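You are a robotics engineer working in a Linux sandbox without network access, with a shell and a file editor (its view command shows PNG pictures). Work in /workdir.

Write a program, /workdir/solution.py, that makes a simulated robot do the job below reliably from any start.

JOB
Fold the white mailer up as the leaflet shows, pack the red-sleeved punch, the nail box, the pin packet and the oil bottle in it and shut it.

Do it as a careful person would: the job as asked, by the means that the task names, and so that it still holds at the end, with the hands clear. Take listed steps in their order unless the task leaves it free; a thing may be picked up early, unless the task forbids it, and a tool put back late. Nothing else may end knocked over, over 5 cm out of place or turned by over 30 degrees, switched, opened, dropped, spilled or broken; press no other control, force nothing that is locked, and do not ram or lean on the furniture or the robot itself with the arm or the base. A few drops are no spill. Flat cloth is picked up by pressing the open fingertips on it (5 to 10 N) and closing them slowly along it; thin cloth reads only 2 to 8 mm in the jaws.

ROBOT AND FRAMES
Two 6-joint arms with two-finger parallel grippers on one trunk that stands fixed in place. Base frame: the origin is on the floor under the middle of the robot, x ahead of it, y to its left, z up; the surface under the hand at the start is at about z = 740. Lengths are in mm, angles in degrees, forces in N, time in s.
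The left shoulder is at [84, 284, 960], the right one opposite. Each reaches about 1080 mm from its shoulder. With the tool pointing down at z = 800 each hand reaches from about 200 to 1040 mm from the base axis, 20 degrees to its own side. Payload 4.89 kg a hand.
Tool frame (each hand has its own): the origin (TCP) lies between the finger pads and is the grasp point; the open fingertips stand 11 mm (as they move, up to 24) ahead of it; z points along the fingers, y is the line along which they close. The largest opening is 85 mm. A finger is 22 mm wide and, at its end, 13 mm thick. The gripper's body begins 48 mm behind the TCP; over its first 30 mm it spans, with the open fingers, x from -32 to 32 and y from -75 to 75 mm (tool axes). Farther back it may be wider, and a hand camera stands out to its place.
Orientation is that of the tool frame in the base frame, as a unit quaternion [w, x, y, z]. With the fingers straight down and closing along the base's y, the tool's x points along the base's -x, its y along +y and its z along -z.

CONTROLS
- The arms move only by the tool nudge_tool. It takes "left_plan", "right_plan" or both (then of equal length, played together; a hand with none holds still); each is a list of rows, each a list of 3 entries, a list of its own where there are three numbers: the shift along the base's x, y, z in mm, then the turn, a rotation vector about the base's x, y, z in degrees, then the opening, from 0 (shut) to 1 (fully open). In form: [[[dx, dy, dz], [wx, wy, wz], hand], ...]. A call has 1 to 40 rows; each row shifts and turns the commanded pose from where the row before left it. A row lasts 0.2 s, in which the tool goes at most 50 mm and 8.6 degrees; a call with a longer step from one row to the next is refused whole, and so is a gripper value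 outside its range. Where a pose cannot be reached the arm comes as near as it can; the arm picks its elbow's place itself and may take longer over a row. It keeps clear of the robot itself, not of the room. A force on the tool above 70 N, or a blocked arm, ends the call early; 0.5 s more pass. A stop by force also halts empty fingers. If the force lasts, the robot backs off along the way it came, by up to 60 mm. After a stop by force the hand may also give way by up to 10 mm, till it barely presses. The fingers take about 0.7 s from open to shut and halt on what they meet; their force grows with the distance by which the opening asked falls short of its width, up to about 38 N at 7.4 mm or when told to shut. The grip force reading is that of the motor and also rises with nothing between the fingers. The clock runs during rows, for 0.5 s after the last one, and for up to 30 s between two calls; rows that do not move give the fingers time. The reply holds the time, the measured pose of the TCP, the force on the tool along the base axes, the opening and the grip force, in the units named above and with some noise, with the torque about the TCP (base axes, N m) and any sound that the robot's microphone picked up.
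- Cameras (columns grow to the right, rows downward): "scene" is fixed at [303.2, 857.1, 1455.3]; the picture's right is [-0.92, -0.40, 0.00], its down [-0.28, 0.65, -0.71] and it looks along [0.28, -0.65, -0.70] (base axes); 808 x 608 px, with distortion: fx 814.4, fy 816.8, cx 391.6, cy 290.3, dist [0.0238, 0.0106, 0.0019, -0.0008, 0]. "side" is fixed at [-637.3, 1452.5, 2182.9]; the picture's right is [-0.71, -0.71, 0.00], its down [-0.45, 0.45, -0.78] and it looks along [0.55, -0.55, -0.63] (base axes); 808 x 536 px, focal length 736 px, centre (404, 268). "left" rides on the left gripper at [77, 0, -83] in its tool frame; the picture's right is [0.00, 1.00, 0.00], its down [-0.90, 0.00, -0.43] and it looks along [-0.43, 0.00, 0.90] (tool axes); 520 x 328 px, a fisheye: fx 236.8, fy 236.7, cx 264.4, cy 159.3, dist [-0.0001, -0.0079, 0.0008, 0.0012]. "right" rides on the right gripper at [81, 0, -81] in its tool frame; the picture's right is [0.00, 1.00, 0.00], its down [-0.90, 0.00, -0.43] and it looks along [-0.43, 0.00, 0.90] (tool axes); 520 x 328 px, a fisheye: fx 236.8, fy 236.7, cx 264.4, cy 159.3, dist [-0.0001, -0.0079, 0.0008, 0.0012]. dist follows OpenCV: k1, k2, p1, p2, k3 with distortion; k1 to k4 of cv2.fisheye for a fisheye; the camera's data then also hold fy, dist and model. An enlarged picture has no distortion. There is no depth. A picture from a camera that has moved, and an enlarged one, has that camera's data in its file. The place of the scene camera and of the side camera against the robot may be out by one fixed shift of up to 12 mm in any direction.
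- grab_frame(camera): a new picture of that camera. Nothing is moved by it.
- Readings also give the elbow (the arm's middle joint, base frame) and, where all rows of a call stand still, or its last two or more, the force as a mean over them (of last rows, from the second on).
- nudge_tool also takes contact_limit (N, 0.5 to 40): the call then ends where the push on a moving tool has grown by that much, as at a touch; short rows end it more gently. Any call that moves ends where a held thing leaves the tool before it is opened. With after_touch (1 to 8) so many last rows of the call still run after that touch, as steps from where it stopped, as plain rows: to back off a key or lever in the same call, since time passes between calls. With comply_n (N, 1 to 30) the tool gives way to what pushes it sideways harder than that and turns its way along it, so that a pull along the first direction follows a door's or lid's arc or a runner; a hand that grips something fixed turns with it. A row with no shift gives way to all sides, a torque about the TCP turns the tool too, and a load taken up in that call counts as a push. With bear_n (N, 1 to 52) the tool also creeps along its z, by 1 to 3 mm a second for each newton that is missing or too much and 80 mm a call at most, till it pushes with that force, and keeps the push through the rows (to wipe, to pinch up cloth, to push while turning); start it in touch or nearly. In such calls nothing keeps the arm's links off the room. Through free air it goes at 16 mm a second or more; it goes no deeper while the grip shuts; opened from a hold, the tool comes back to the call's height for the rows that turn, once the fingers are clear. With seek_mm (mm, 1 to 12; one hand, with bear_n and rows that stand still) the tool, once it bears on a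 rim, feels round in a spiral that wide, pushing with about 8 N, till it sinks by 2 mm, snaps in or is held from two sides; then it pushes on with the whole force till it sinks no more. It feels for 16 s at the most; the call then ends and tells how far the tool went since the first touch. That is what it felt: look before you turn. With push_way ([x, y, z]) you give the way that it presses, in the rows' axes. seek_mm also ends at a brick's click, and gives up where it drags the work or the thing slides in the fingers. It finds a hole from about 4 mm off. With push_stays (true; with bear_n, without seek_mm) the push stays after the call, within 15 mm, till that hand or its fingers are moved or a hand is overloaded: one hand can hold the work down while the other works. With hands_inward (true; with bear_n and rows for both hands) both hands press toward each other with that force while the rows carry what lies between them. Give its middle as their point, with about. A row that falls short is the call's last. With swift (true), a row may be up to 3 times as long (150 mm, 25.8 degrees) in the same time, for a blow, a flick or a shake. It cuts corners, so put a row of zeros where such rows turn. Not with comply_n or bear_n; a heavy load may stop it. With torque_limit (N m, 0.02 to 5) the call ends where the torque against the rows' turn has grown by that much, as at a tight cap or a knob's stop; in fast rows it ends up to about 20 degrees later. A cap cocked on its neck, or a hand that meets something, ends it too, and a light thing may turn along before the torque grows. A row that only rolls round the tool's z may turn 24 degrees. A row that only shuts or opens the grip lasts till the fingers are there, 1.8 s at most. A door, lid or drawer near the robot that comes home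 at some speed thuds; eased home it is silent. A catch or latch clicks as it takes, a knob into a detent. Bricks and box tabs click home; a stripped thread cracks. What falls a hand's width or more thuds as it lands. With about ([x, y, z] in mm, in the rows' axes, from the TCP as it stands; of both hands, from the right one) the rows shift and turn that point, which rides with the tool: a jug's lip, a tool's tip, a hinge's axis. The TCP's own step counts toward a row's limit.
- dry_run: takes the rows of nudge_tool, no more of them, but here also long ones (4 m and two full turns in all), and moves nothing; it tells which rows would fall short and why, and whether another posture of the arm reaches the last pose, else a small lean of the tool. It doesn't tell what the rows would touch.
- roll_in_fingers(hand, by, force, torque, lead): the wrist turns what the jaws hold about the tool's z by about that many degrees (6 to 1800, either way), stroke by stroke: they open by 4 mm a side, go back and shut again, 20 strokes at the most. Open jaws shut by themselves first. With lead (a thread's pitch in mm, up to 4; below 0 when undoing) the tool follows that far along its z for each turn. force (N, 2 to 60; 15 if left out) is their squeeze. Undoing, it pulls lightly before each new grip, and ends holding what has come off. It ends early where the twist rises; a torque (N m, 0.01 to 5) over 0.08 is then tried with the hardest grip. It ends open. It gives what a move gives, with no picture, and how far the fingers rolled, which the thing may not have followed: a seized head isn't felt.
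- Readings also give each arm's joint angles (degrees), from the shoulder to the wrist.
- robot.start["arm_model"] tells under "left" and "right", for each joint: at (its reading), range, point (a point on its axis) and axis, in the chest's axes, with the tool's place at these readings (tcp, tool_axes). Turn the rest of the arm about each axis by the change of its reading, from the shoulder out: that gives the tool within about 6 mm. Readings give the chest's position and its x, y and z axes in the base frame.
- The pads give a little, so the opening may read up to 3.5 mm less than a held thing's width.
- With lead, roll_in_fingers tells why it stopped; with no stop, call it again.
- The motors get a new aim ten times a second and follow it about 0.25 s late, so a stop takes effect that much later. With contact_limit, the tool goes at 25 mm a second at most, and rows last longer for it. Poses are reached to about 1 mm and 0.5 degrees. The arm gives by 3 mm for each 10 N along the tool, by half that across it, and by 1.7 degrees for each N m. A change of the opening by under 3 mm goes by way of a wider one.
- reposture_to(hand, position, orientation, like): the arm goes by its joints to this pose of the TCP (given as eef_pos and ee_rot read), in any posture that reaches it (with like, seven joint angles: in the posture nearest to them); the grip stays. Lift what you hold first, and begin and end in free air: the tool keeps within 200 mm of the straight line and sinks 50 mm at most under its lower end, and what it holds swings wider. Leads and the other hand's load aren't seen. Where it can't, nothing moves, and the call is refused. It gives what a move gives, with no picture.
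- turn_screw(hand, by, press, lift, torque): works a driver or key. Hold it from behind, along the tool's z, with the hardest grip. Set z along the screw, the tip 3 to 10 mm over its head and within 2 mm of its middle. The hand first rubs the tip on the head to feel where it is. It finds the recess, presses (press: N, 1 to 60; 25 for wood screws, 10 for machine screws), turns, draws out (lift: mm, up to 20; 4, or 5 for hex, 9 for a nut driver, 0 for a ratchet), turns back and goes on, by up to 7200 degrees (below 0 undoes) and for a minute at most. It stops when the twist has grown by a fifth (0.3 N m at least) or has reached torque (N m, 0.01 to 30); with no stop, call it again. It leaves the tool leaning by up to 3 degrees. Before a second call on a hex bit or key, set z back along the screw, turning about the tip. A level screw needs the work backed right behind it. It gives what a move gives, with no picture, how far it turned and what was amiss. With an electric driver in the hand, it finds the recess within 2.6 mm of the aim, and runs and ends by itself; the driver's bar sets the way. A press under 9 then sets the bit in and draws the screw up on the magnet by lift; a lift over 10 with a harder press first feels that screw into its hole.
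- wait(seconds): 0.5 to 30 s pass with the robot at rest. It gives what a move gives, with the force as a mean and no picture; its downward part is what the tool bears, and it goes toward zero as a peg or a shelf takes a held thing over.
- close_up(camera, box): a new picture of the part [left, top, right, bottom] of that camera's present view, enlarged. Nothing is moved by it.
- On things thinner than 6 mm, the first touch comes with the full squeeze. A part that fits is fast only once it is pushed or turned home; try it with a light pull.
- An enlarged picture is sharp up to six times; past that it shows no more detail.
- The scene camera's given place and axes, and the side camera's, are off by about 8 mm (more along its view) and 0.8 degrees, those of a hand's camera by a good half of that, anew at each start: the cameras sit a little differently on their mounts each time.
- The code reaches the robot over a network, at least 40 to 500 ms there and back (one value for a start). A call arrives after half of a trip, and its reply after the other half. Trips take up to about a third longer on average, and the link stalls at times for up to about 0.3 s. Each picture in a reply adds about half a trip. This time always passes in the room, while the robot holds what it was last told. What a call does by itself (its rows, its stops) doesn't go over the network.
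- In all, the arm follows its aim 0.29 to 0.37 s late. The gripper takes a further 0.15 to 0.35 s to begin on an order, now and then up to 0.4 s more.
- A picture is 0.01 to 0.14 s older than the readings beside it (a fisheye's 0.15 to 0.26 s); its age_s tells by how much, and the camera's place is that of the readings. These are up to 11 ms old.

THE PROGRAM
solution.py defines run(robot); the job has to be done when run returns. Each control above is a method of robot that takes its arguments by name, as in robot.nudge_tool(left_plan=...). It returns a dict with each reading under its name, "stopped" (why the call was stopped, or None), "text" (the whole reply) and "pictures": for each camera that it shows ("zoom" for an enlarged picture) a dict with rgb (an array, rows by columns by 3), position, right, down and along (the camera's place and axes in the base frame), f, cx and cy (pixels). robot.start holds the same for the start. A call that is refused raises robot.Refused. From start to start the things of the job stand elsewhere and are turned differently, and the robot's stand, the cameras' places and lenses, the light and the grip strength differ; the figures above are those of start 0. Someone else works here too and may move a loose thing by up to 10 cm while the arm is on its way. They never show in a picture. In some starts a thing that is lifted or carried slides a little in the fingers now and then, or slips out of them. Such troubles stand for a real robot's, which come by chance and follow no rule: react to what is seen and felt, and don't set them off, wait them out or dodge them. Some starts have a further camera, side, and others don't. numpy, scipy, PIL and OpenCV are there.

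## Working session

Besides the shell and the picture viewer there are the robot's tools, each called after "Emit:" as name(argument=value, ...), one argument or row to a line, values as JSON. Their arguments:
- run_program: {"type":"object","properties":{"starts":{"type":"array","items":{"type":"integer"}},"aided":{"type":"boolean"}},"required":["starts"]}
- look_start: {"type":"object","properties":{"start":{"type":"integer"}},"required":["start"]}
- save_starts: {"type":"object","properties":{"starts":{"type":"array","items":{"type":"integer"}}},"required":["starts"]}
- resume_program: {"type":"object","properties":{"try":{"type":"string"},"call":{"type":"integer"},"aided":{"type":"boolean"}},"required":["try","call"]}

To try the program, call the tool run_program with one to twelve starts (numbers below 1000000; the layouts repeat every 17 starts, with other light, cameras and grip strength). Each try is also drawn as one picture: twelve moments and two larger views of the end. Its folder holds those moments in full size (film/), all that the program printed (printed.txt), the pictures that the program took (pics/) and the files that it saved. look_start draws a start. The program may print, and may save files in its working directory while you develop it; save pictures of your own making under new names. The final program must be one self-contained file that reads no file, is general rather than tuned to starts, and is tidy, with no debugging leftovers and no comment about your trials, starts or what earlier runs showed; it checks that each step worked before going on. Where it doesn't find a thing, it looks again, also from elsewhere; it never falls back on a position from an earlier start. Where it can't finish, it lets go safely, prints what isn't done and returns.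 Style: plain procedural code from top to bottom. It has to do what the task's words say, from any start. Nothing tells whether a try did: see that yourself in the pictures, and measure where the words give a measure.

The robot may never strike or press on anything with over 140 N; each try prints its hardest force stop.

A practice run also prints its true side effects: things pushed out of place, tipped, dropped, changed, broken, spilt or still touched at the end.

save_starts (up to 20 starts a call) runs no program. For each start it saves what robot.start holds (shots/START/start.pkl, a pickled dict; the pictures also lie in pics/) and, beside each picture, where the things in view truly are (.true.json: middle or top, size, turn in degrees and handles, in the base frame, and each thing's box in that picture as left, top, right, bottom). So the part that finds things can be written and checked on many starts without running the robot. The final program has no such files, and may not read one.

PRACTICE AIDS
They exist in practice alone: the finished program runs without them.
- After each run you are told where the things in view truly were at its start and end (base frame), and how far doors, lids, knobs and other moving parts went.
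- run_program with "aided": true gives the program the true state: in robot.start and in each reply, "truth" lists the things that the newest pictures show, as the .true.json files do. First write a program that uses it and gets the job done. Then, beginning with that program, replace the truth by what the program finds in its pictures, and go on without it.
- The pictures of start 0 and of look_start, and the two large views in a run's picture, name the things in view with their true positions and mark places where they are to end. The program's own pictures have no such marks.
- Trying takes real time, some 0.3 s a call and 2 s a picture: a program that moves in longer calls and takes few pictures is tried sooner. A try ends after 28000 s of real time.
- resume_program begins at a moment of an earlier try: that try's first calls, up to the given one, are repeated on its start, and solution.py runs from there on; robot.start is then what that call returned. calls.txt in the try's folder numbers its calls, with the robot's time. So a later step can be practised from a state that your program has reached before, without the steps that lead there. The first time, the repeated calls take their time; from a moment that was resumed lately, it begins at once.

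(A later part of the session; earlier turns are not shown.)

```bash
cd /workdir; cat src/f_pack.py; cat src/h_plan.py
```

```text
# ---------------------------------------------------------------- picking and packing

# Where each thing is set down in the tray, as (u, v).
SPOTS = {'punch': (0, -24), 'nail box': (-32, 21), 'pin packet': (26, 26), 'oil bottle': (42, 21)}


def grip_point(name, thing):
    """Where the fingertips go: on the punch at the inner end of its sleeve, on the others at the middle."""
    x, y, _ = thing.centre + 17 * (name == 'punch') * thing.way
    return vec(x, y, TABLE + (13 if name == 'punch' else 8))


def grip_axes(hand, name, lean, field):
    """Of the two ways round to grip a thing, the one that is freer and easier for the arm."""
    thing = now.things[name]
    poses = [tip_at(grip_point(name, thing), leaning(lean, s * thing.way), thing.size[1] + 24) for s in (1, -1)]
    costs = [pose_cost(hand, field, *pose[:3]) + abs(posture(hand, *pose[:2])[1]) / 100 for pose in poses]
    return poses[np.argmin(costs)][1]


def pick(hand, name, lean):
    """Look at a thing from just above it and grip it. Tells whether its way points to the camera's side."""
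    for _ in range(4):
        before = now.things[name]
        axes = grip_axes(hand, name, lean, obstacles(without=name))
        hover = tip_at(grip_point(name, before) + 130 * UP, pointing(axes[:, 0]), FULL)
        move({hand: over(hand, hover, 320) + [stay(3)]})
        thing = now.things[name] = spot_thing(name, [snap(hand)], before.centre) or find_thing(name, [])
        if np.linalg.norm(thing.centre - before.centre) < 20 and abs(thing.way @ before.way) > cos(15):
            break
    else:
        raise Trouble(f'the {name} was not seen clearly')
    forward = np.sign(thing.way @ axes[:, 0])
    point, axes, across = grip_point(name, thing), leaning(lean, forward * thing.way), thing.size[1]
    move({hand: [tip_at(point + (thing.size[2] + 12) * UP, axes, across + 24, 3)]})
    feel_along(hand, [tip_at(point, axes, across + 24)], 8)
    move({hand: [tip_at(point, axes, across - 2, 3), stay(3, 0), stay(1)]})
    check_hold(hand, across - 7, across + 4, f'the {name}')
    return forward


def carry_thing(hand, name, goal):
    """Carry what is held to a pose, at that pose's height and by the freest of a few ways."""
    (start, _, _), (end, axes, _, _), field = now.aim[hand], goal, obstacles(without=name)
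    lift = [shifted(hand, 15 * UP, 2), (vec(*start[:2], end[2]), None, 0, 2)]
    ways = [lift + [(vec(x, y, end[2]), turned, 0, 1), (end, axes, 0, 1)]
            for x in (start[0], end[0], 480, 560) for y in (start[1], end[1]) for turned in (None, axes)]

    def cost(way):
        poses = interpolate(hand, way, 35, 8)
        return path_cost(pose_cost(hand, field, *map(np.array, zip(*poses)))) + len(poses) / 20

    move({hand: min(ways, key=cost)}, step=35)


def set_down(hand, goal, opening, slide=None):
    """Lower what is held until it touches, slide it along if so asked, and open the fingers there."""
    touched = move({hand: [goal[:2] + (0, 1)]}, contact_limit=6)
    if slide is not None:
        move({hand: [shifted(hand, 2 * touched * UP)]})
        move({hand: [shifted(hand, slide)]}, contact_limit=6)
    now.held.clear()
    move({hand: [shifted(hand, UP), stay(4, opening), shifted(hand, 30 * UP, 3)]})


def shift_thing(name, centre, way):
    """Pick a thing up and lay it down elsewhere on the table."""
    pick('left', name, 0)
    thing, field = now.things[name], obstacles(without=name)
    point, across = vec(*centre[:2], TABLE + 8), thing.size[1]
    axes = min((pointing(way), pointing(-way)), key=lambda axes: abs(posture('left', point, axes)[1])
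               + 100 * pose_cost('left', field, *tip_at(point, axes, across + 24)[:3]))
    carry_thing('left', name, tip_at(point + 40 * UP, axes, across))
    move({'left': [tip_at(point + 12 * UP, axes, across)[:2] + (0, 2)]})
    set_down('left', tip_at(point, axes, across), across + 16)
    thing.centre, thing.way = vec(*centre[:2], thing.centre[2]), way


def in_tray(name, forward, z, du=0):
    """The pose that holds a thing at this height over its place in the tray."""
    work_on(1)
    axes = pointing((1, 0, 0)) if name == 'punch' else leaning(18, (0, -1, 0))
    off_middle = -10 * forward * (name in ('punch', 'oil bottle')) * unit(axes[:, 0] * (1, 1, 0))
    return at(vec(*SPOTS[name], z) + (du, 0, 0) + off_middle, axes, now.things[name].size[1])[:2] + (0, 1)


def put_in(hand, name, forward):
    """Lower a thing into the tray. The pin packet is slid along to make room for the bottle."""
    slide = -32 * now.axes[:, 0] if name == 'pin packet' else None
    move({hand: [in_tray(name, forward, 100, 250 if hand == 'right' else -250), in_tray(name, forward, 100)]}, step=35)
    set_down(hand, in_tray(name, forward, 18 if name == 'punch' else 12.5), now.things[name].size[1] + 7, slide)
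    if name == 'punch':
        move({hand: [at((-10 * forward, v, z), leaning(lean, (0, -1, 0), (1, 0, 0)), rows=rows) for v, z, lean, rows in
                     ((-24, 60, 0, 1), (-15, 60, 12, 3), (22, 55, 25, 2), (22, 18, 25, 3), (-4, 17, 12, 8),
                      (-4, 17, 12, 2), (5, 18, 15, 2), (0, 130, 15, 2))]})
    else:
        move({hand: [shifted(hand, 90 * UP, 2)]})
    move({hand: [at((190 if hand == 'right' else -190, -40, 180), now.axes.T @ now.aim[hand][1], 40)]})


def is_in_tray(name, views):
    """Whether the thing's colour, for the white bottle that of its nozzle, shows between the tray's walls."""
    points = grid(np.arange(-98, 99, 2), np.arange(-56, 57, 2), [15]) @ now.axes.T + now.origin
    colour, least = ('green', 5) if name == 'oil bottle' else (THINGS[name][0], 80)
    return max(lookup(getattr(view, colour), project(view, points)).sum() for view in views) >= least


def fetch(name):
    hand = 'right' if name == 'punch' else 'left'
    forward = pick(hand, name, 0 if name == 'punch' else 18)
    carry_thing(hand, name, in_tray(name, forward, 100, 250 if hand == 'right' else -250))
    put_in(hand, name, forward)


def pack(name):
    """Fetch a thing until it is seen in the tray."""
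    for _ in range(9):
        attempt(fetch, name)
        if is_in_tray(name, look_at_mailer()):
            del now.things[name]
            return
    raise Trouble(f'the {name} could not be packed')


# ---------------------------------------------------------------- room on the table

# The table is mapped as heights on a grid of square cells.
CELL = 5
CELLS = grid(np.arange(100, 1200, CELL), np.arange(-850, 950, CELL), [TABLE]).reshape(220, -1, 3)
LEVELS = np.array([8, 24, 42, 60, *range(80, 301, 20), 900], np.float32)


def cells(points):
    index = np.rint((points[..., :2] - CELLS[0, 0, :2]) / CELL).astype(np.int32)
    return np.clip(index[..., 0], 0, CELLS.shape[0] - 1), np.clip(index[..., 1], 0, CELLS.shape[1] - 1)


def distance_from(mask):
    return cv2.distanceTransform((mask == 0).astype(np.uint8), cv2.DIST_L2, 5).clip(0, 400) * CELL


def raised(heights, points, height):
    """A height map with a block of this height standing over the points."""
    block = np.zeros_like(heights)
    cv2.fillConvexPoly(block, cv2.convexHull(np.stack(cells(points)[::-1], -1)), float(height))
    return np.maximum(heights, block)


def footprint(name, thing):
    """Points over a thing's footprint; the punch's takes in its shaft and its rest."""
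    length, across, ahead = (176, 54, 27) if name == 'punch' else (*thing.size[:2], 0)
    if name == 'oil bottle':
        length, ahead = 72, 10
    local = grid(np.linspace(-length / 2, length / 2, 5) + ahead, (-across / 2, across / 2))
    return thing.centre + local @ np.stack([thing.way, np.cross(UP, thing.way)])


def with_things(heights, without=None):
    for name, thing in now.things.items():
        if name != without:
            heights = raised(heights, footprint(name, thing), thing.size[2] + 6 * (name == 'punch'))
    return heights


def with_mailer(heights, box):
    points, _, owners, _ = pose_mailer(box)
    for name in PANELS:
        heights = raised(heights, points[owners == name], max(CARD, points[owners == name, 2].max() - TABLE))
    return heights


def map_table(views):
    """Whatever is not wood, mailer or thing is an obstacle; white ones rise backward like the leaflet.

    Behind the table stands a wall.
    """
    def count(masks):
        return sum(lookup(mask, project(view, CELLS)).astype(int) for view, mask in zip(views, masks))

    def solid(mask, size):
        return cv2.morphologyEx(mask.astype(np.uint8), cv2.MORPH_OPEN, np.ones((size, size), np.uint8)) > 0

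    def largest(mask):
        _, labels, stats, _ = cv2.connectedComponentsWithStats(mask.astype(np.uint8))
        return labels == 1 + np.argmax([*stats[1:, cv2.CC_STAT_AREA], 0])

    wood, shown = count([view.wood for view in views]), count([view.lit for view in views])
    white, empty = count([view.card for view in views]) > 0.55 * shown, np.zeros(wood.shape, np.float32)
    bare, blank = wood > 0.55 * shown, with_mailer(empty, now.box) > 0
    now.inland = distance_from(raised(empty, CELLS[largest(solid(bare | blank, 5)) & solid(bare, 3)], 1) == 0)
    known = distance_from(with_mailer(with_things(empty), now.box)) < 12
    taken = solid(np.maximum.accumulate(now.inland > 15, 0) & (wood == 0) & ~known, 3)
    depth = np.cumsum(taken, 0)
    depth -= np.maximum.accumulate(depth * ~taken, 0)
    least = np.where(distance_from(white) < 25, 20, 85)
    now.fixed = (np.clip(1.5 * CELL * depth, least, 280) * taken).astype(np.float32)
    now.fixed[np.flatnonzero(now.inland.any(1))[-1] + 1:] = LEVELS[-1]


def field_of(heights):
    """For each level, how far each cell is from what stands that high."""
    return np.stack([distance_from(heights > low) for low in [0, *LEVELS[:-1]]], -1)


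def obstacles(without=None):
    return field_of(with_mailer(with_things(now.fixed, without), now.box))


def gap(field, points):
    """How far these points are from the nearest obstacle."""
    return np.hypot(field[cells(points)], np.maximum(points[..., 2:].astype(np.float32) - TABLE - LEVELS, 0)).min(-1)


def hand_balls(hand, place, axes, opening):
    """The middles and radii of balls that cover the hand and the wrist, and the arm's strain."""
    opening = np.asarray(opening, float)
    half, reach = opening / 2, finger_reach(opening)
    finger = (half + 5, reach - 10, 11), (half + 16, reach - 50, 16), (56, -72, 23)
    parts = [(0, s * y, z, r) for s in (1, -1) for y, z, r in finger]
    parts += [(0, 0, -75, 34), (0, 0, -140, 45), (78, 0, -88, 28)]
    local = np.stack([np.stack(np.broadcast_arrays(*part, opening), -1) for part in parts], -2)
    strain, _, wrist = posture(hand, place, axes)
    middles = place[..., None, :] + local[..., :3] @ np.swapaxes(axes, -1, -2)
    return np.concatenate([middles, wrist], -2), np.array([part[3] for part in parts] + [58] * 3), strain


def pose_cost(hand, field, place, axes, opening, margin=20):
    """How far the hand comes within the margin of an obstacle, or the arm is past its easy range."""
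    middles, radii, strain = hand_balls(hand, place, axes, opening)
    return np.maximum((margin + radii - gap(field, middles)).max(-1), strain)


def path_cost(costs):
    return costs.max(-1) + 3 * costs.mean(-1)


def rehearse(steps, place, folds):
    """The poses of each hand and the mailer's points in these steps at this place. Nothing moves."""
    kept = dict(now.aim), now.box, now.origin, now.axes
    set_frame(place, -90)
    now.box = SimpleNamespace(origin=now.origin, axes=now.axes, folds=dict(folds))
    now.rehearsal, points = {hand: [] for hand in HANDS}, []
    go_to(beside_mailer())
    now.rehearsal = {hand: [] for hand in HANDS}
    for step, arguments, _ in steps:
        points.append(pose_mailer(now.box)[0][::3])
        step(*arguments)
        go_to(beside_mailer())
    hands = {hand: [np.array(part) for part in zip(*poses[::2])] for hand, poses in now.rehearsal.items()}
    result = SimpleNamespace(hands=hands, mailer=np.unique(np.vstack(points), axis=0), box=now.box)
    (now.aim, now.box, now.origin, now.axes), now.rehearsal = kept, None
    return result


def choose_place(steps, folds, wish):
    """The place nearest to the wished one at which these steps keep clear of what must not be moved."""
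    trial = rehearse(steps, wish, folds)
    field = field_of(raised(now.fixed, footprint('punch', now.things['punch']), 38))

    def cost(shift):
        floor = trial.box.origin + shift + grid((-60, 60), (-110, 110), [0])
        return (sum(path_cost(pose_cost(hand, field, place + shift, axes, opening, 25))
                    for hand, (place, axes, opening) in trial.hands.items())
                + path_cost(np.maximum(25 - gap(field, trial.mailer + shift), 0))
                + 3 * max(0, 15 - now.inland[cells(floor)].min()) + np.linalg.norm(shift * (2, 1, 0)) / 40)

    best = np.zeros(3)
    for step, count in ((30, 8), (10, 2)):
        best = min(best + step * grid(range(-2, 3), range(-count, count + 1), [0]), key=cost)
    return wish + best[:2]


def clear_the_way(trials):
    """Move aside each small thing that lies where the work will go on, or where it would be hard to pick up."""
    busy = np.zeros(now.fixed.shape, np.uint8)
    for trial in trials:
        balls = [hand_balls(hand, *poses)[:2] for hand, poses in trial.hands.items()] + [(trial.mailer, 8)]
        for middles, radii in balls:
            radii = np.broadcast_to(radii, middles.shape[:-1])
            low = middles[..., 2] - radii < TABLE + 36
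            for x, y, radius in zip(*cells(middles[low]), radii[low]):
                cv2.circle(busy, (int(y), int(x)), int(np.ceil(radius / CELL)), 1, -1)
    room = distance_from(busy)
    for name in sorted(list(THINGS)[1:], key=lambda name: -now.things[name].centre[1]):
        for _ in range(6):
            thing, here = now.things[name], obstacles(without=name)
            later = field_of(with_mailer(with_things(now.fixed, name), trials[-1].box))
            others = np.array([other.centre for other in now.things.values() if other is not thing])

            def cost(centres, way, spare):
                points = footprint(name, SimpleNamespace(centre=centres[:, None], way=way, size=thing.size))
                tips = centres * (1, 1, 0) + (TABLE + 8) * UP
                grips = [pose_cost('left', later, *tip_at(tips, leaning(18, s * way), thing.size[1] + 24)[:3], spare)
                         for s in (1, -1)]
                return np.maximum(spare - room[cells(points)].min(-1), 0) + np.minimum(*grips), points

            if cost(thing.centre[None], thing.way, 8)[0][0] < 1:
                break
            centres, options = grid(range(400, 820, 15), range(0, 720, 15), [thing.centre[2]]), []
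            for way in map(flat, range(0, 180, 30)):
                costs, points = cost(centres, way, 30)
                apart = np.linalg.norm(centres[:, None] - others, axis=-1).min(-1)
                costs += (np.maximum(25 - here[cells(points)][..., 0].min(-1), 0) + np.maximum(100 - apart, 0)
                          + 3 * np.maximum(25 - now.inland[cells(points)].min(-1), 0)
                          + np.linalg.norm(centres - thing.centre, axis=-1) / 100)
                options.append((costs.min(), centres[costs.argmin()], way))
            if attempt(shift_thing, name, *min(options, key=lambda option: option[0])[1:]):
                break
        else:
            raise Trouble(f'the {name} could not be moved aside')


def move_blank(routes, height):
    """Carry the blank at this height along the cheapest route, with the hand and the slots that suit it best.

    A route is an extra cost and the poses (x, y, yaw) that the blank passes through.
    """
    field, options, grips = field_of(with_things(now.fixed)), [], {}
    blank = pose_mailer(SimpleNamespace(origin=0.6 * height * UP, axes=np.eye(3), folds={}))[0][::8]
    for side in (1, -1):
        work_on(side)
        grip, axes, _, _ = at_slots(height)
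        grips[side] = now.axes.T @ (grip - now.origin), now.axes.T @ axes
    for extra, poses in routes:
        poses = np.array([(*now.origin[:2], heading(now.axes[:, 0])), *poses])
        path = np.vstack([np.linspace(a, b, int(np.linalg.norm((b - a) / (25, 25, 6))) + 2)
                          for a, b in zip(poses, poses[1:])])
        turns = spin(np.outer(np.radians(path[:, 2]), UP))
        origins = path * (1, 1, 0) + TABLE * UP
        gaps = gap(field, origins[:, None] + blank @ turns.swapaxes(1, 2))
        extra += path_cost(np.maximum(30 - gaps, 0).max(-1)) + len(path) / 10
        for hand in HANDS:
            for side, (grip, axes) in grips.items():
                costs = pose_cost(hand, field, origins + turns @ grip, turns @ axes, 36)
                options.append((extra + 2 * path_cost(costs), hand, side, path))
    _, hand, side, path = min(options, key=lambda option: option[0])
    park(HANDS[hand == 'left'])
    work_on(side)
    pinch_slots(hand)
    way = [at_slots(8, rows=4), at_slots(height, rows=height // 6)]
    for x, y, yaw in path:
        set_frame((x, y), yaw)
        way.append(at_slots(height))
    move({hand: way + [stay(2), at_slots(min(12, height), rows=6), at_slots(5, rows=2)]}, step=25, swing=6.5)
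    let_go(hand, 48, 60)


def slide_blank_off():
    """Draw the blank a short way along the table, to where it is freest."""
    move_blank([(0, [(*(now.origin + length * flat(way))[:2], heading(now.axes[:, 0]))])
                for way in range(0, 360, 15) for length in (55, 110)], 9)


def bring_blank(place):
    """Bring the blank to its place with the front wall toward the robot; if it lies far out, in two goes."""
    yaw = heading(now.axes[:, 0])
    turned = yaw + wrap(-90 - yaw)
    routes = [(0, [(*via, yaw), (*via, goal), (*place, goal)])
              for via in [now.origin[:2], place, *grid(range(420, 701, 70), range(-200, 151, 70))]
              for goal in (turned - 360, turned, turned + 360) if abs(goal - yaw) < 330]
    move_blank(routes + [(60, [(*via, yaw)]) for via in grid((560, 620), (-100, -30, 40))], 75)


# ---------------------------------------------------------------- a blank that is pinched in the leaflet's foot

def at_leaflet(leaflet, depth, opening=0, lift=0, rows=1):
    """The fingers astride the right edge of the leaflet's board. At a depth of 70 that edge meets the palm."""
    axes = pointing(-leaflet.slope, leaflet.left * cos(28) - leaflet.slope * sin(28))
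    return tip_at(leaflet.corner + 75 * leaflet.slope + depth * leaflet.left + lift * UP, axes, opening, rows)


def grip_leaflet(leaflet, depth):
    move({'right': over('right', at_leaflet(leaflet, -50, 64), 200)
          + [at_leaflet(leaflet, 25, 64, rows=3), at_leaflet(leaflet, depth, 40, rows=2), stay(4, 0), stay(1)]})
    check_width('right', 1.5, 6, 'the leaflet')


def release_leaflet():
    back = -130 * now.aim['right'][1][:, 2]
    move({'right': [stay(4, 30), shifted('right', back, 6), shifted('right', back + 100 * UP)]})


def pinched_length(leaflet):
    """How far from the corner the blank lies in the line of the leaflet's foot."""
    steps = np.arange(0, 300, CELL)
    blank = with_mailer(np.zeros(CELLS.shape[:2], np.float32), now.box) > 0
    return (steps * blank[cells(leaflet.corner + np.outer(steps, leaflet.left))]).max()


def strip_blank(leaflet):
    """Hold the leaflet by its edge, set a fingertip against the card's edge at its foot and ease them apart.

    The leaflet is hardly lifted, so that the blank stays flat; if the finger rides over the card, it is lifted more.
    """
    def at_foot(along, away=0):
        axes = leaning(18, 0.25 * leaflet.left - leaflet.back, -leaflet.back)
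        return tip_at(leaflet.corner + along * leaflet.left + 9.5 * UP + axes @ (11, 13, -away), axes, 0)

    length, depth = pinched_length(leaflet), 65
    move({'left': over('left', at_foot(length + 50, 150), 200),
          'right': over('right', at_leaflet(leaflet, -50, 64), 200)})
    try:
        grip_leaflet(leaflet, depth)
        for lift in (6, 13, 20):
            move({'right': [at_leaflet(leaflet, depth, 0, lift, 2)]})
            for along in length + depth + vec(-20, 10, 40):
                move({'left': [at_foot(along, 45)]})
                touched = move({'left': [at_foot(along)]}, contact_limit=4)
                if not touched or now.aim['left'][0][2] < at_foot(0, 3)[0][2]:
                    break
            move({'left': [shifted('left', 12 * leaflet.back, 8)]}, contact_limit=2)
            for _ in range(150):
                push = force('left') @ leaflet.left
                apart = measured('right')[0] - at_leaflet(leaflet, 70)[0] - measured('left')[0] + at_foot(0)[0]
                riding = force('left')[2] > 6 + max(push, 0) / 2
                if riding or apart @ leaflet.left > (0 if push < 3 else 35):
                    break
                step, share = np.clip((28 - push) / 4, -2, 6), 1 if push < 4 else 0.4
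                depth += (1 - share) * step
                move({'left': [shifted('left', -share * step * leaflet.left, 2)],
                      'right': [at_leaflet(leaflet, depth, 0, lift, 2), stay(1 if push < 12 else 10)]})
            clear = 10 * leaflet.left - 20 * leaflet.back + 5 * UP
            move({'left': [shifted('left', clear, 3), at_foot(depth - 30, 150)]})
            if not riding:
                break
        move({'right': [at_leaflet(leaflet, depth, rows=3)]})
    finally:
        release_leaflet()


def hold_blank_fast():
    """Steady the blank with the left hand until the right one, leaning to the right, has it by a pair of slots.

    That is the right pair, taken as the left pair of a frame beyond it, unless the wrist would then meet the wall.
    """
    side = -np.sign(now.axes[1, 0])
    beyond = side * now.axes[0, 0] < 0.5
    spot, axes = vec(*now.origin[:2], TABLE) - side * (55 if beyond else 205) * now.axes[:, 0], leaning(15, (-1, 1, 0))
    move({'left': over('left', tip_at(spot + 24 * UP, axes, 50), 200)})
    press_at('left', tip_at(spot + 4 * UP, axes, 50), 10)
    calibrate(('right',))
    set_frame(now.origin + 202 * beyond * side * now.axes[:, 0], heading(now.axes[:, 0]))
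    now.side = -side
    pinch_slots('right')
    bear('right', 25)
    let_go('left', FULL)


def push_leaflet_off():
    """Hold the blank and ease the leaflet to the left, one finger on its board's face and one round its edge."""
    def at_foot(away):
        axes = leaning(25, -turn(UP, 15) @ leaflet.back)
        return tip_at(leaflet.corner + 55 * leaflet.left + 30 * leaflet.slope - away * leaflet.back
                      + axes @ (11, -FULL / 2, 0), axes, FULL)

    hold_blank_fast()
    leaflet = find_leaflet([])
    if not leaflet:
        raise Trouble('the leaflet was not seen')
    points = pose_mailer(now.box)[0] - leaflet.corner
    goal = 55 + (points @ leaflet.left)[points @ leaflet.back > -5].max(initial=0)
    move({'left': over('left', at_foot(35), 200)})
    move({'left': [at_foot(-6)]}, contact_limit=2)
    for _ in range(200):
        push = -force('left') @ leaflet.left
        if (measured('left')[0] - at_foot(0)[0]) @ leaflet.left > goal and push < 8:
            break
        step = np.clip((28 - push) / 4, -2, 5)
        move({'left': [shifted('left', step * leaflet.left, 2), stay(1 if push < 12 else 10)]})
    clear = -15 * leaflet.left - 40 * leaflet.back
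    move({'left': [shifted('left', by, 3) for by in (-15 * leaflet.left, clear, clear + 120 * UP)]})
    let_go('right', 48, 60)


def unpinch_blank(views, least):
    """Find the blank, and part it from the leaflet if at least this length of it is pinched.

    The slots give a firm hold against a pull on a side panel, but not against one on the lid.
    """
    for least in (least, 5, 5, 5, 5, np.inf):
        leaflet = find_leaflet(find_blank(views))
        length, views = pinched_length(leaflet) if leaflet else 0, None
        if length and not now.leaflet_home:
            now.leaflet_home = leaflet
        if length < least:
            return
        if (leaflet.corner - now.origin) @ now.axes[:, 1] > 120:
            attempt(strip_blank, leaflet)
        else:
            attempt(push_leaflet_off)


def slide_leaflet(leaflet, goal):
    try:
        grip_leaflet(leaflet, 30)
        move({'right': [at_leaflet(leaflet, 30, 0, 4, 2), at_leaflet(goal, 30, 0, 4, 12), at_leaflet(goal, 30)]})
    finally:
        release_leaflet()


def put_leaflet_back():
    """Slide the leaflet until it is seen where it first stood."""
    home = now.leaflet_home
    for _ in range(4):
        leaflet = find_leaflet([])
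        if not leaflet:
            continue
        if np.linalg.norm(leaflet.corner - home.corner + (leaflet.left - home.left) * LEAFLET_WIDTH / 2) < 22:
            return
        attempt(slide_leaflet, leaflet, home)
    raise Trouble('the leaflet could not be put back')
```

```bash
cd /workdir; cat src/a_base.py src/b_arms.py
```

```text
"""Fold the white mailer, pack the four things in it and shut it.

The hand cameras find the blank, the things and the free room on the table. Each step is checked by
fitting a model of the mailer to new pictures, and is done again if it fell short.

Lengths are in mm and angles in degrees. The mailer's own frame has its origin on the table under
the middle of its floor, u along the front wall to the right, v toward the lid and z up.
"""
import re
from types import SimpleNamespace

import cv2
import numpy as np
from scipy.spatial.transform import Rotation

HANDS = ('left', 'right')
TABLE = 740.0
CARD = 3.0
FULL = 85.0
UP = np.array([0.0, 0.0, 1.0])
FEET = {'left': np.array([60.0, 420.0, 960.0]), 'right': np.array([60.0, -420.0, 960.0])}

# What is known at present: the last reply, the hands' aims, the mailer's model and frame, the things and the map.
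now = SimpleNamespace()


class Trouble(Exception):
    """A step that could not be done."""


# ---------------------------------------------------------------- geometry

def vec(*values):
    return np.array(values, float)


def unit(v):
    v = np.asarray(v, float)
    return v / np.linalg.norm(v, axis=-1, keepdims=True)


def sin(angle):
    return np.sin(np.radians(angle))


def cos(angle):
    return np.cos(np.radians(angle))


def wrap(angle):
    return (angle + 180) % 360 - 180


def heading(v):
    return np.degrees(np.arctan2(v[1], v[0]))


def flat(angle):
    return vec(cos(angle), sin(angle), 0)


def turn(axis, angle):
    return spin(unit(axis) * np.radians(angle))


def spin(rotvec):
    return Rotation.from_rotvec(rotvec).as_matrix()


def grid(*axes):
    return np.stack(np.meshgrid(*axes, indexing='ij'), -1).reshape(-1, len(axes)).astype(float)


# ---------------------------------------------------------------- tool poses
# A waypoint is (place, axes, opening, least number of rows); None keeps what was before.

def pointing(camera_way, z=(0, 0, -1)):
    """Tool axes with the fingers along z and the camera on the given side."""
    z = unit(z)
    x = unit(camera_way - z * (z @ camera_way))
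    return np.stack([x, np.cross(z, x), z], 1)


def leaning(angle, toward, camera_way=None):
    """Tool axes that lean from the upright toward one side."""
    toward = unit(toward)
    return pointing(toward if camera_way is None else camera_way, -toward * sin(angle) - UP * cos(angle))


def rolled(angle):
    """Upright tool axes; at zero the camera is on the robot's side."""
    return pointing(-flat(angle))


UPRIGHT = pointing((0, -1, 0))


def finger_reach(opening):
    """How far the fingertips stand ahead of the TCP."""
    return np.sqrt(57.2 ** 2 - (opening / 2 - 5.7) ** 2) - 32.8


def tip_at(point, axes, opening, rows=1):
    return point - axes[:, 2] * finger_reach(opening), axes, opening, rows


def at(point, axes, opening=0, x=0, y=0, rows=1):
    """The fingertips' point (x, y) at a point of the mailer's frame, mirrored to the side at work."""
    to_base = now.axes * (now.side, 1, 1)
    point = now.origin + to_base @ (point - x * axes[:, 0] - y * axes[:, 1])
    return tip_at(point, pointing(to_base @ axes[:, 0], to_base @ axes[:, 2]), opening, rows)


def stay(rows, opening=None):
    return None, None, opening, rows


def shifted(hand, by, rows=1):
    return now.aim[hand][0] + by, None, None, rows


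def within_reach(hand, place, axes):
    """The place, drawn toward the arm's foot as far as the arm needs."""
    places = place + np.outer(np.arange(0, 200, 10), unit((FEET[hand] - place) * (1, 1, 0)))
    strains = posture(hand, places, axes)[0]
    return places[np.argmax(strains < strains.min() + 1)] if np.linalg.norm(place - FEET[hand]) > 600 else place


def over(hand, waypoint, height):
    """The way to a waypoint that keeps this height over the table until it is above it."""
    start, end = (within_reach(hand, vec(*place[:2], max(place[2], TABLE + height)), axes)
                  for place, axes, *_ in (now.aim[hand], waypoint))
    return [(start, None, None, 1), (end, waypoint[1], waypoint[2], 1), waypoint]


def set_frame(place, yaw):
    now.origin, now.axes = vec(place[0], place[1], TABLE), turn(UP, yaw)


def work_on(side):
    """Choose the right (1) or left (-1) side. Returns the hand that holds and the hand that folds."""
    now.side = side
    return HANDS[::side]


# ---------------------------------------------------------------- arms

def posture(hand, place, axes):
    """How far past its easy range the arm is at these poses, its last joint's angle, and its wrist's parts."""
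    side = 1 if hand == 'left' else -1
    z = axes[..., 2]
    wrist = place - 242 * z
    out = wrist - FEET[hand]
    bearing = np.arctan2(out[..., 1], out[..., 0])
    bearing += side * np.arcsin(134 / np.maximum(np.hypot(out[..., 0], out[..., 1]), 134))
    normal = np.stack([-np.sin(bearing), np.cos(bearing), 0 * bearing], -1)
    link = unit(np.cross(z, normal) + 1e-9)
    span = np.linalg.norm(out - 100 * link + 134 * side * normal, axis=-1)
    roll = np.degrees(np.arctan2((np.cross(link, axes[..., 0]) * z).sum(-1), -(link * axes[..., 0]).sum(-1)))
    strain = np.maximum.reduce([span - 795, 225 - span, 3 * (abs(roll) - 160), 0 * span])
    return strain, roll, np.stack([wrist, wrist - 100 * link, wrist - 100 * link + 134 * side * normal], -2)


def measured(hand):
    w, x, y, z = now.reply[hand + '_ee_rot']
    return vec(*now.reply[hand + '_eef_pos']), Rotation.from_quat([x, y, z, w]).as_matrix()


def force(hand):
    return vec(*now.reply[hand + '_contact_force'])


def width(hand):
    return now.reply[hand + '_width']


def resync(hand, share=1.0):
    """Bring the kept aim in line with the measured pose, less what the arm gives under its load."""
    (place, axes), push, (aim_place, aim_axes, opening) = measured(hand), force(hand), now.aim[hand]
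    if np.linalg.norm(push) > 2.5:
        place = place - 0.15 * push - 0.15 * (push @ axes[:, 2]) * axes[:, 2]
    off = Rotation.from_matrix(axes @ aim_axes.T).as_rotvec()
    now.aim[hand] = aim_place + share * (place - aim_place), spin(share * off) @ aim_axes, opening


def lean_and_roll(axes):
    """Tool axes as a lean from the upright (a rotation vector) and a roll."""
    across = np.cross(-UP, axes[:, 2])
    lean = unit(across + 1e-12) * np.arctan2(np.linalg.norm(across), -axes[2, 2])
    return lean, heading(-spin(-lean) @ axes[:, 0])


def interpolate(hand, way, step, swing):
    """One pose for each row along the waypoints. The tool rolls the way that its last joint allows."""
    (place, axes, opening), poses = now.aim[hand], []
    for waypoint in way:
        goal, goal_axes, goal_opening = (old if new is None else new
                                         for old, new in zip((place, axes, opening), waypoint))
        (lean, roll), (goal_lean, goal_roll) = lean_and_roll(axes), lean_and_roll(goal_axes)
        joint = posture(hand, goal, goal_axes)[1] - posture(hand, place, axes)[1]
        roll_by = joint + wrap(goal_roll - roll - joint)
        count = int(max(waypoint[3], np.ceil(np.linalg.norm(goal - place) / step), np.ceil(abs(roll_by) / swing)))
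        while True:
            parts = np.linspace(0, 1, count + 1)
            turns = [spin(lean + (goal_lean - lean) * t) @ rolled(roll + roll_by * t) for t in parts]
            if Rotation.from_matrix([b @ a.T for a, b in zip(turns, turns[1:])]).magnitude().max() <= np.radians(swing):
                break
            count += 1
        poses += [(place + (goal - place) * t, r, opening + (goal_opening - opening) * t)
                  for t, r in zip(parts[1:], turns[1:])]
        place, axes, opening = goal, goal_axes, goal_opening
    return poses


def rows_for(hand, poses):
    """The rows of nudge_tool that lead through these poses."""
    return [[(b[0] - a[0]).tolist(), Rotation.from_matrix(b[1] @ a[1].T).as_rotvec(degrees=True).tolist(),
             float(np.clip(b[2] / FULL, 0, 1))] for a, b in zip([now.aim[hand]] + poses, poses)]


def move(ways, step=45, swing=8, **options):
    """Take each hand along its waypoints. Tells whether a touch that was asked for ended the move."""
    plans = {hand: interpolate(hand, way, step, swing) for hand, way in ways.items()}
    if now.rehearsal is not None:
        for hand, plan in plans.items():
            now.rehearsal[hand] += plan
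            now.aim[hand] = plan[-1]
        return False
    while any(plans.values()):
        count = min(40, max(map(len, plans.values())))
        for hand, plan in plans.items():
            plan += [(plan or [now.aim[hand]])[-1]] * (count - len(plan))
        try:
            now.reply = now.robot.nudge_tool(**{hand + '_plan': rows_for(hand, plan[:count])
                                                for hand, plan in plans.items()}, **options)
        except now.robot.Refused as refusal:
            raise Trouble(f'a move was refused: {refusal}')
        text, stopped = now.reply['text'], now.reply['stopped'] or ''
        row = re.search(r'row (\d+)', stopped)
        count = int(np.clip(int(row.group(1)), 1, count)) if row else count
        now.clicks += text.count('click')
        for hand, plan in plans.items():
            now.aim[hand] = plan[count - 1]
            if stopped or 'bear_n' in options or 'out of reach' in text:
                resync(hand)
            elif np.linalg.norm(force(hand)) < 2.5:
                resync(hand, 0.3)
            plan[:count] = interpolate(hand, [plan[count - 1] + (1,)], step, swing) if stopped else []
        for hand, least in list(now.held.items()):
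            if width(hand) < least:
                del now.held[hand]
                raise Trouble(f'the {hand} hand lost its hold')
        if 'out of reach' in text:
            raise Trouble('a pose was out of reach')
        if 'as was asked' in stopped:
            return True
        if stopped and 'held thing' not in stopped:
            raise Trouble(stopped)
    return False


def feel_along(hand, way, limit=12):
    """Go slowly along a way that should be free."""
    if move({hand: way}, contact_limit=limit):
        raise Trouble(f'the {hand} hand met something in its way')


def bear(hand, newtons, way=(stay(6),)):
    """Press down with this force, and go on pressing until the hand is moved again."""
    move({hand: way}, bear_n=newtons, push_stays=True, push_way=[0, 0, -1])


def press_at(hand, waypoint, newtons):
    """Come down gently on what lies at the waypoint and press on it."""
    if move({hand: [waypoint]}, contact_limit=5) and now.aim[hand][0][2] > waypoint[0][2] + 10:
        raise Trouble(f'the {hand} hand met something too high up')
    bear(hand, newtons)


def check_width(hand, least, most, what):
    if now.rehearsal is None and not least <= width(hand) <= most:
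        raise Trouble(f'the {hand} hand missed {what}')


def check_hold(hand, least, most, what):
    """Make sure that the jaws have shut on a thing this wide, and watch the hold from now on."""
    check_width(hand, least, most, what)
    if now.rehearsal is None:
        now.held[hand] = least


def let_go(hand, opening, lift=110):
    now.held.pop(hand, None)
    move({hand: [shifted(hand, 3 * UP), stay(3, opening), shifted(hand, lift * UP, 3)]})


def park(hand):
    move({hand: over(hand, (vec(430, 500 if hand == 'left' else -500, 1060), rolled(0), FULL, 1), 320)})


def withdraw():
    """Put down what is held, open a little and draw the hands back along their fingers, a free one first."""
    for hand in sorted(HANDS, key=lambda hand: hand in now.held):
        if now.aim[hand][0][2] > TABLE + 280 and hand not in now.held:
            continue
        try:
            if now.held.pop(hand, None) and force(hand)[2] < 3:
                move({hand: [shifted(hand, (TABLE + 5 - now.aim[hand][0][2]) * UP)]}, contact_limit=5)
            back = -50 * now.aim[hand][1][:, 2]
            move({hand: [shifted(hand, 2 * UP), stay(3, min(FULL, width(hand) + 10)), shifted(hand, back, 5),
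                         shifted(hand, back + 60 * UP, 3)]})
        except Trouble as trouble:
            print(f'withdraw: {trouble}')


def attempt(step, *arguments):
    """Do a step and tell whether it ran to its end. If not, the hands are drawn clear."""
    try:
        step(*arguments)
        return True
    except Trouble as trouble:
        print(f'{step.__name__}: {trouble}')
        withdraw()
        return False
```

```bash
cd /workdir; cat src/d_look.py src/i_run.py src/g_shut.py
```

```text
# ---------------------------------------------------------------- looking
# A station is the place of the TCP and the roll of the upright tool.

STATIONS = ({'left': (500, 200, 1120, 0), 'right': (500, -200, 1120, 0)},
            {'left': (450, 480, 1100, 0), 'right': (680, -150, 1100, 0)},
            {'left': (640, 300, 1130, 0), 'right': (470, -420, 1100, 0)})


def go_to(stations):
    move({hand: over(hand, (within_reach(hand, vec(*place), rolled(roll)), rolled(roll), FULL, 1), 300) + [stay(3)]
          for hand, (*place, roll) in stations.items()})


def snap(hand):
    return prepare(hand, now.robot.grab_frame(camera=hand)['pictures'][hand])


def look(stations):
    """Take these hands to their stations and return a view from each."""
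    attempt(go_to, stations)
    return [snap(hand) for hand in stations]


def beside_mailer(roll=0):
    x, y, _ = now.origin + (45 * now.axes[:, 1] if angle_of('back') < 15 else 0) - (40 * cos(roll), 0, 0)
    return {'left': (x, y + 190, 1045, -roll), 'right': (x, y - 190, 1045, roll)}


def find_blank(views=None):
    """Find the flat blank in these views, or else in new ones."""
    for stations in STATIONS[:1] + STATIONS:
        views = views or look(stations)
        now.box = SimpleNamespace(origin=vec(640, 0, TABLE), axes=np.eye(3), folds={})
        search_mailer(views[1:], now.box, 300, 180, 15)
        search_mailer(views, now.box, 18, 6, 6)
        if fit_mailer(views, now.box, {}, rise=6)[0] > 0.7:
            set_frame(now.box.origin, heading(now.box.axes[:, 0]))
            return views
        views = None
    raise Trouble('the mailer was not found')


def calibrate(hands=HANDS):
    """Learn how the hand cameras sit on their mounts from the flat blank, seen with the tools rolled three ways."""
    box = now.box
    for least in (0.95, 0.92, 0.88, 0.84, 0.8):
        x, y, _ = now.origin + 45 * now.axes[:, 1]
        views = [view for roll, z in ((-80, 1060), (80, 1060), (0, 1130))
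                 for view in look({hand: (x, y + (140 if hand == 'left' else -140), z, roll) for hand in hands})]
        box.origin, box.axes = now.origin, now.axes
        search_mailer(views[-2:], box, 120, 24, 12)
        search_mailer(views[-2:], box, 12, 4, 4)
        for rise, loose in ((0.5, dict.fromkeys(('back', 'lid', 'tuck'), 1)), (4, dict.fromkeys(CREASES, 4))):
            share, _ = fit_mailer(views, box, loose, rise, learn=True)
            now.origin, now.axes = box.origin, box.axes
            if share > least:
                now.calibrated = True
                return views
    raise Trouble('the blank was not seen clearly')


def look_at_mailer(worked=()):
    """Fit the mailer's model to new pictures. The creases just worked on may stand at any angle."""
    box, views, expected = now.box, [], {name: angle_of(name) for name in worked}
    box.origin, box.axes = now.origin, now.axes
    for roll, reach, swing, step, least in ((0, 12, 4, 4, 0.77), (70, 42, 12, 6, 0.66), (0, 135, 36, 9, 0.6),
                                            (70, 135, 36, 9, 0.55)):
        views = (views if roll else []) + look(beside_mailer(roll))
        search_mailer(views, box, reach, swing, step)
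        search_folds(views, box, expected)
        share, unsure = fit_mailer(views, box, {name: 8 if name in worked else 2 for name in CREASES})
        if share > least and unsure < 1.5:
            set_frame(box.origin, heading(box.axes[:, 0]))
            return views
    raise Trouble('the mailer was not seen clearly')


def find_leaflet(views):
    """Find the leaflet in the first of these views, or else in new ones of the left hand. None if it is not seen."""
    leaflet = views and spot_leaflet(views[0])
    for stations in STATIONS:
        leaflet = leaflet or spot_leaflet(*look({'left': stations['left']}))
    return leaflet


def find_thing(name, views):
    """Find a thing in these views, or else in more of them."""
    for stations in STATIONS + STATIONS[:1]:
        thing = spot_thing(name, views)
        if thing:
            return thing
        views = views + look(stations)
    raise Trouble(f'the {name} was not found')


# ---------------------------------------------------------------- the job
# A step comes with its arguments and the least angles at which it must leave its creases.

FIRST_FOLDS = (
    (start_walls, (), {'front': 15, 'back': 15}),
    (stand_walls, (), {'front': 70, 'back': 70}),
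    (fold_ears, (1,), {'right front ear': 45, 'right back ear': 45}),
    (fold_ears, (-1,), {'left front ear': 45, 'left back ear': 45}),
    (raise_side, (-1,), {'left outer': 32, 'left top': -20, 'back': 60}))
LAST_FOLDS = (
    (raise_side, (1,), {'right outer': 32, 'right top': -20, 'back': 60}),
    (roll_side, (-1,), {'left outer': 80, 'left top': 20, 'left inner': 60, 'back': 60}),
    (roll_side, (1,), {'right outer': 80, 'right top': 20, 'right inner': 60}))
SHUTTING = (
    (fold_wings, (), {'lid': 22, 'left wing': 70, 'right wing': 70}),
    (shut_lid, (), {'lid': 70, 'tuck': 70}))


def work_through(steps):
    """Do each step and look at what it did; try again where it fell short."""
    for step, arguments, least in steps:
        for _ in range(8):
            attempt(step, *arguments)
            look_at_mailer(least)
            short = [name for name, angle in least.items() if angle_of(name) < angle]
            if not short:
                break
        else:
            raise Trouble(f'not folded far enough: {", ".join(short)}')


def take_to(place, carry):
    """Carry the mailer until it is seen at its place."""
    for _ in range(8):
        if np.linalg.norm(now.origin[:2] - place) < 15 and abs(wrap(heading(now.axes[:, 0]) + 90)) < 5:
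            return
        attempt(carry, place)
        look_at_mailer()
    raise Trouble('the mailer could not be brought to its place')


def survey():
    """Measure the blank, find the things and map the table."""
    views = calibrate() + look(STATIONS[0]) + look(STATIONS[1])
    now.things = {name: find_thing(name, views) for name in THINGS}
    map_table(views)


def free_blank(views):
    """Slide the blank out from anything that it lies against, so that it can be lifted."""
    for least in (25, 15, 10, 10):
        unpinch_blank(views, least - 5)
        views = None
        if not attempt(survey):
            continue
        if distance_from((now.fixed > 0) & (now.fixed < LEVELS[-1]))[cells(pose_mailer(now.box)[0])].min() > least:
            return
        attempt(slide_blank_off)
    raise Trouble('the blank was not seen to lie free')


def make_room():
    """Choose where to fold the first side, where the last and where to pack, and clear these places."""
    first = choose_place(FIRST_FOLDS, {}, vec(570, -20))
    trials = [rehearse(FIRST_FOLDS, first, {})]
    second = choose_place(LAST_FOLDS, trials[0].box.folds, first)
    trials.append(rehearse(((carry_tray, (second,), {}),) + LAST_FOLDS, first, trials[0].box.folds))
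    packing = tuple((put_in, (HANDS[name == 'punch'], name, 1), {}) for name in THINGS) + SHUTTING
    third = choose_place(packing, trials[1].box.folds, vec(590, min(second[1], 30)))
    trials.append(rehearse(((carry_tray, (third,), {}),) + packing, second, trials[1].box.folds))
    trials[2].box.folds = trials[1].box.folds
    trials[2].box.origin = vec(*third, TABLE)
    clear_the_way(trials)
    return first, second, third


def run(robot):
    vars(now).update(robot=robot, reply=robot.start, held={}, clicks=0, rehearsal=None, wood={}, calibrated=False,
                     mount={hand: np.zeros(6) for hand in HANDS}, side=1, things={}, leaflet_home=None)
    now.aim = {hand: (*measured(hand), min(FULL, width(hand))) for hand in HANDS}
    undone = ['folding the mailer', *(f'packing the {name}' for name in THINGS), 'shutting the lid']
    try:
        free_blank([prepare(hand, robot.start['pictures'][hand]) for hand in HANDS])
        first, second, third = make_room()
        look_at_mailer()
        take_to(first, bring_blank)
        work_through(FIRST_FOLDS)
        take_to(second, carry_tray)
        work_through(LAST_FOLDS)
        undone.pop(0)
        take_to(third, carry_tray)
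        for name in THINGS:
            pack(name)
            undone.pop(0)
        work_through(SHUTTING)
        if now.leaflet_home:
            undone = ['putting the leaflet back']
            put_leaflet_back()
        print('The mailer is folded, packed and shut.')
    except Trouble as trouble:
        withdraw()
        print(f'Stopped because {trouble}. Not done: {", ".join(undone)}.')
# ---------------------------------------------------------------- shutting the lid
# Here the lid's lean is counted from the upright toward the front wall.

def lid_way(lean):
    return vec(0, -sin(lean), cos(lean))


def on_lid(lean, reach):
    return vec(0, 61, 62.5) + reach * lid_way(lean)


def on_tuck(lean, bent, reach, u, face=0):
    return on_lid(lean, 115) + reach * lid_way(lean + bent) + face * lid_way(lean + bent + 90) + (u, 0, 0)


def fold_wings():
    """Grip both wings from above, turn them in and lower the lid until they are between the side walls."""
    def at_wing(side, lean, bent, opening=0, away=0, rows=1):
        work_on(side)
        outward = vec(cos(bent), 0, 0) + sin(bent) * lid_way(lean + 90)
        axes = pointing(outward, -lid_way(lean) * cos(12) - outward * sin(12))
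        return at(on_lid(lean, 76) + (96.8, 0, 0) + 26 * outward - away * axes[:, 2], axes, opening, rows=rows)

    def both(*poses):
        move({hand: [at_wing(side, *pose) for pose in poses] for hand, side in zip(HANDS, (-1, 1))})

    lean = angle_of('back') + angle_of('lid') - 88
    bent = {side: angle_of(name) for side, name in ((-1, 'left wing'), (1, 'right wing'))}
    sides = dict(zip(HANDS, (-1, 1)))
    move({hand: over(hand, at_wing(side, lean, bent[side], 36, 60), 240)
          + [at_wing(side, lean, bent[side], 36, rows=3), at_wing(side, lean, bent[side], rows=4), stay(2)]
          for hand, side in sides.items()})
    for hand in HANDS:
        check_hold(hand, 1.5, 6, 'its wing')
    both(*[(0, a) for a in range(6, 97, 6) if a > min(bent.values())])
    both(*[(a, 95 if a < 40 else 92) for a in range(4, 57, 4)], (56, 92, 0, 0, 10))
    now.held.clear()
    both((56, 90, 24, 0, 3), (50, 90, 24, 70, 3), (20, 60, 24, 110))
    now.box.folds.update({'lid': 34, 'left wing': 86, 'right wing': 86})
    for hand, side in sides.items():
        work_on(side)
        move({hand: [at((210, -50, 250), UPRIGHT, 24)]})


def back_up(hand):
    """Stand the open fingers behind the back wall, so that the light box cannot slide away."""
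    z = unit((0.3, -0.72, -1))
    axes = pointing(np.cross(np.cross(z, (0, -1, 0)), z), z)
    move({hand: [at((-270, -20, 200), UPRIGHT, 76)]
          + [at(point, axes, 76, x=11, rows=rows) for point, rows in
             (((-240, 110, 120), 1), ((15, 100, 80), 1), ((15, 80, 42), 3), ((15, 62.5, 42), 4))] + [stay(1)]})


def crease_tuck(hand, lean):
    """Grip the tuck from the side and bend it in."""
    def at_tuck(lean, bent, opening=0, away=0, rows=1):
        way = lid_way(lean + bent)
        axes = pointing(way, vec(-cos(22), 0, 0) + sin(22) * way)
        return at(on_tuck(lean, bent, 46, 74) - away * axes[:, 2], axes, opening, rows=rows)

    aside = leaning(50, (1, 0.7, 0), (0, -1, 0))
    move({hand: [at((230, 20, 230), aside, 76), at_tuck(lean, 0, 76, 60), at_tuck(lean, 0, 76, rows=3),
                 at_tuck(lean, 0, rows=7), stay(2)]})
    check_hold(hand, 1.5, 6, 'the tuck')
    move({hand: [at_tuck(35 + a / 10, a) for a in range(5, 71, 5)]
          + [at_tuck(43.5, 85, rows=4), at_tuck(44.7, 97, rows=4), stay(3), at_tuck(38, 50, rows=8)]})
    now.held.clear()
    move({hand: [at_tuck(38, 50, 24, rows=3), at_tuck(38, 50, 24, 60, 2), at((200, -50, 220), aside, 46)]})
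    now.box.folds['tuck'] = 50


def shut_lid():
    """Crease the tuck, steer it behind the front wall with one finger and press the lid down."""
    def finger(point, lean=20, opening=46, which=1, rows=1):
        axes = leaning(lean, (0, -1, 0), (1, 0, 0))
        return at(point, axes, opening, y=which * opening / 2 * np.sign(-axes[1, 1]), rows=rows)

    def behind_tuck(bent, above=0, rows=1):
        return finger(on_tuck(33 + 0.22 * (bent - 45), bent, 38, 35, -1.5) + above * UP, rows=rows)

    fence, folder = work_on(-1)
    back_up(fence)
    if angle_of('tuck') < 30:
        crease_tuck(folder, angle_of('lid') + angle_of('back') - 86.5)
    move({folder: [finger((150, -70, 195)), behind_tuck(45, 25), behind_tuck(45, rows=3)]
          + [behind_tuck(a) for a in range(50, 116, 5)]
          + [stay(1), finger((35, -47, 82), rows=6), finger((35, -49, 70), rows=5), stay(1)]})
    resync(fence)
    move({folder: [finger((35, -6, 85), 0, 72, -1, 6), stay(1)],
          fence: [shifted(fence, now.axes @ (0, 25, 10), 3), shifted(fence, now.axes @ (100, 40, 100), 3)]})
    move({folder: [finger((35, -6, 66), 0, 72, -1, 8), stay(1)]})
    bear(folder, 12, [stay(15)])
    move({folder: [shifted(folder, 15 * UP, 5), shifted(folder, 100 * UP, 2)],
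          fence: [at((-220, 20, 200), UPRIGHT, 76)]})
    now.box.folds.update(back=91, lid=87, tuck=92)
```

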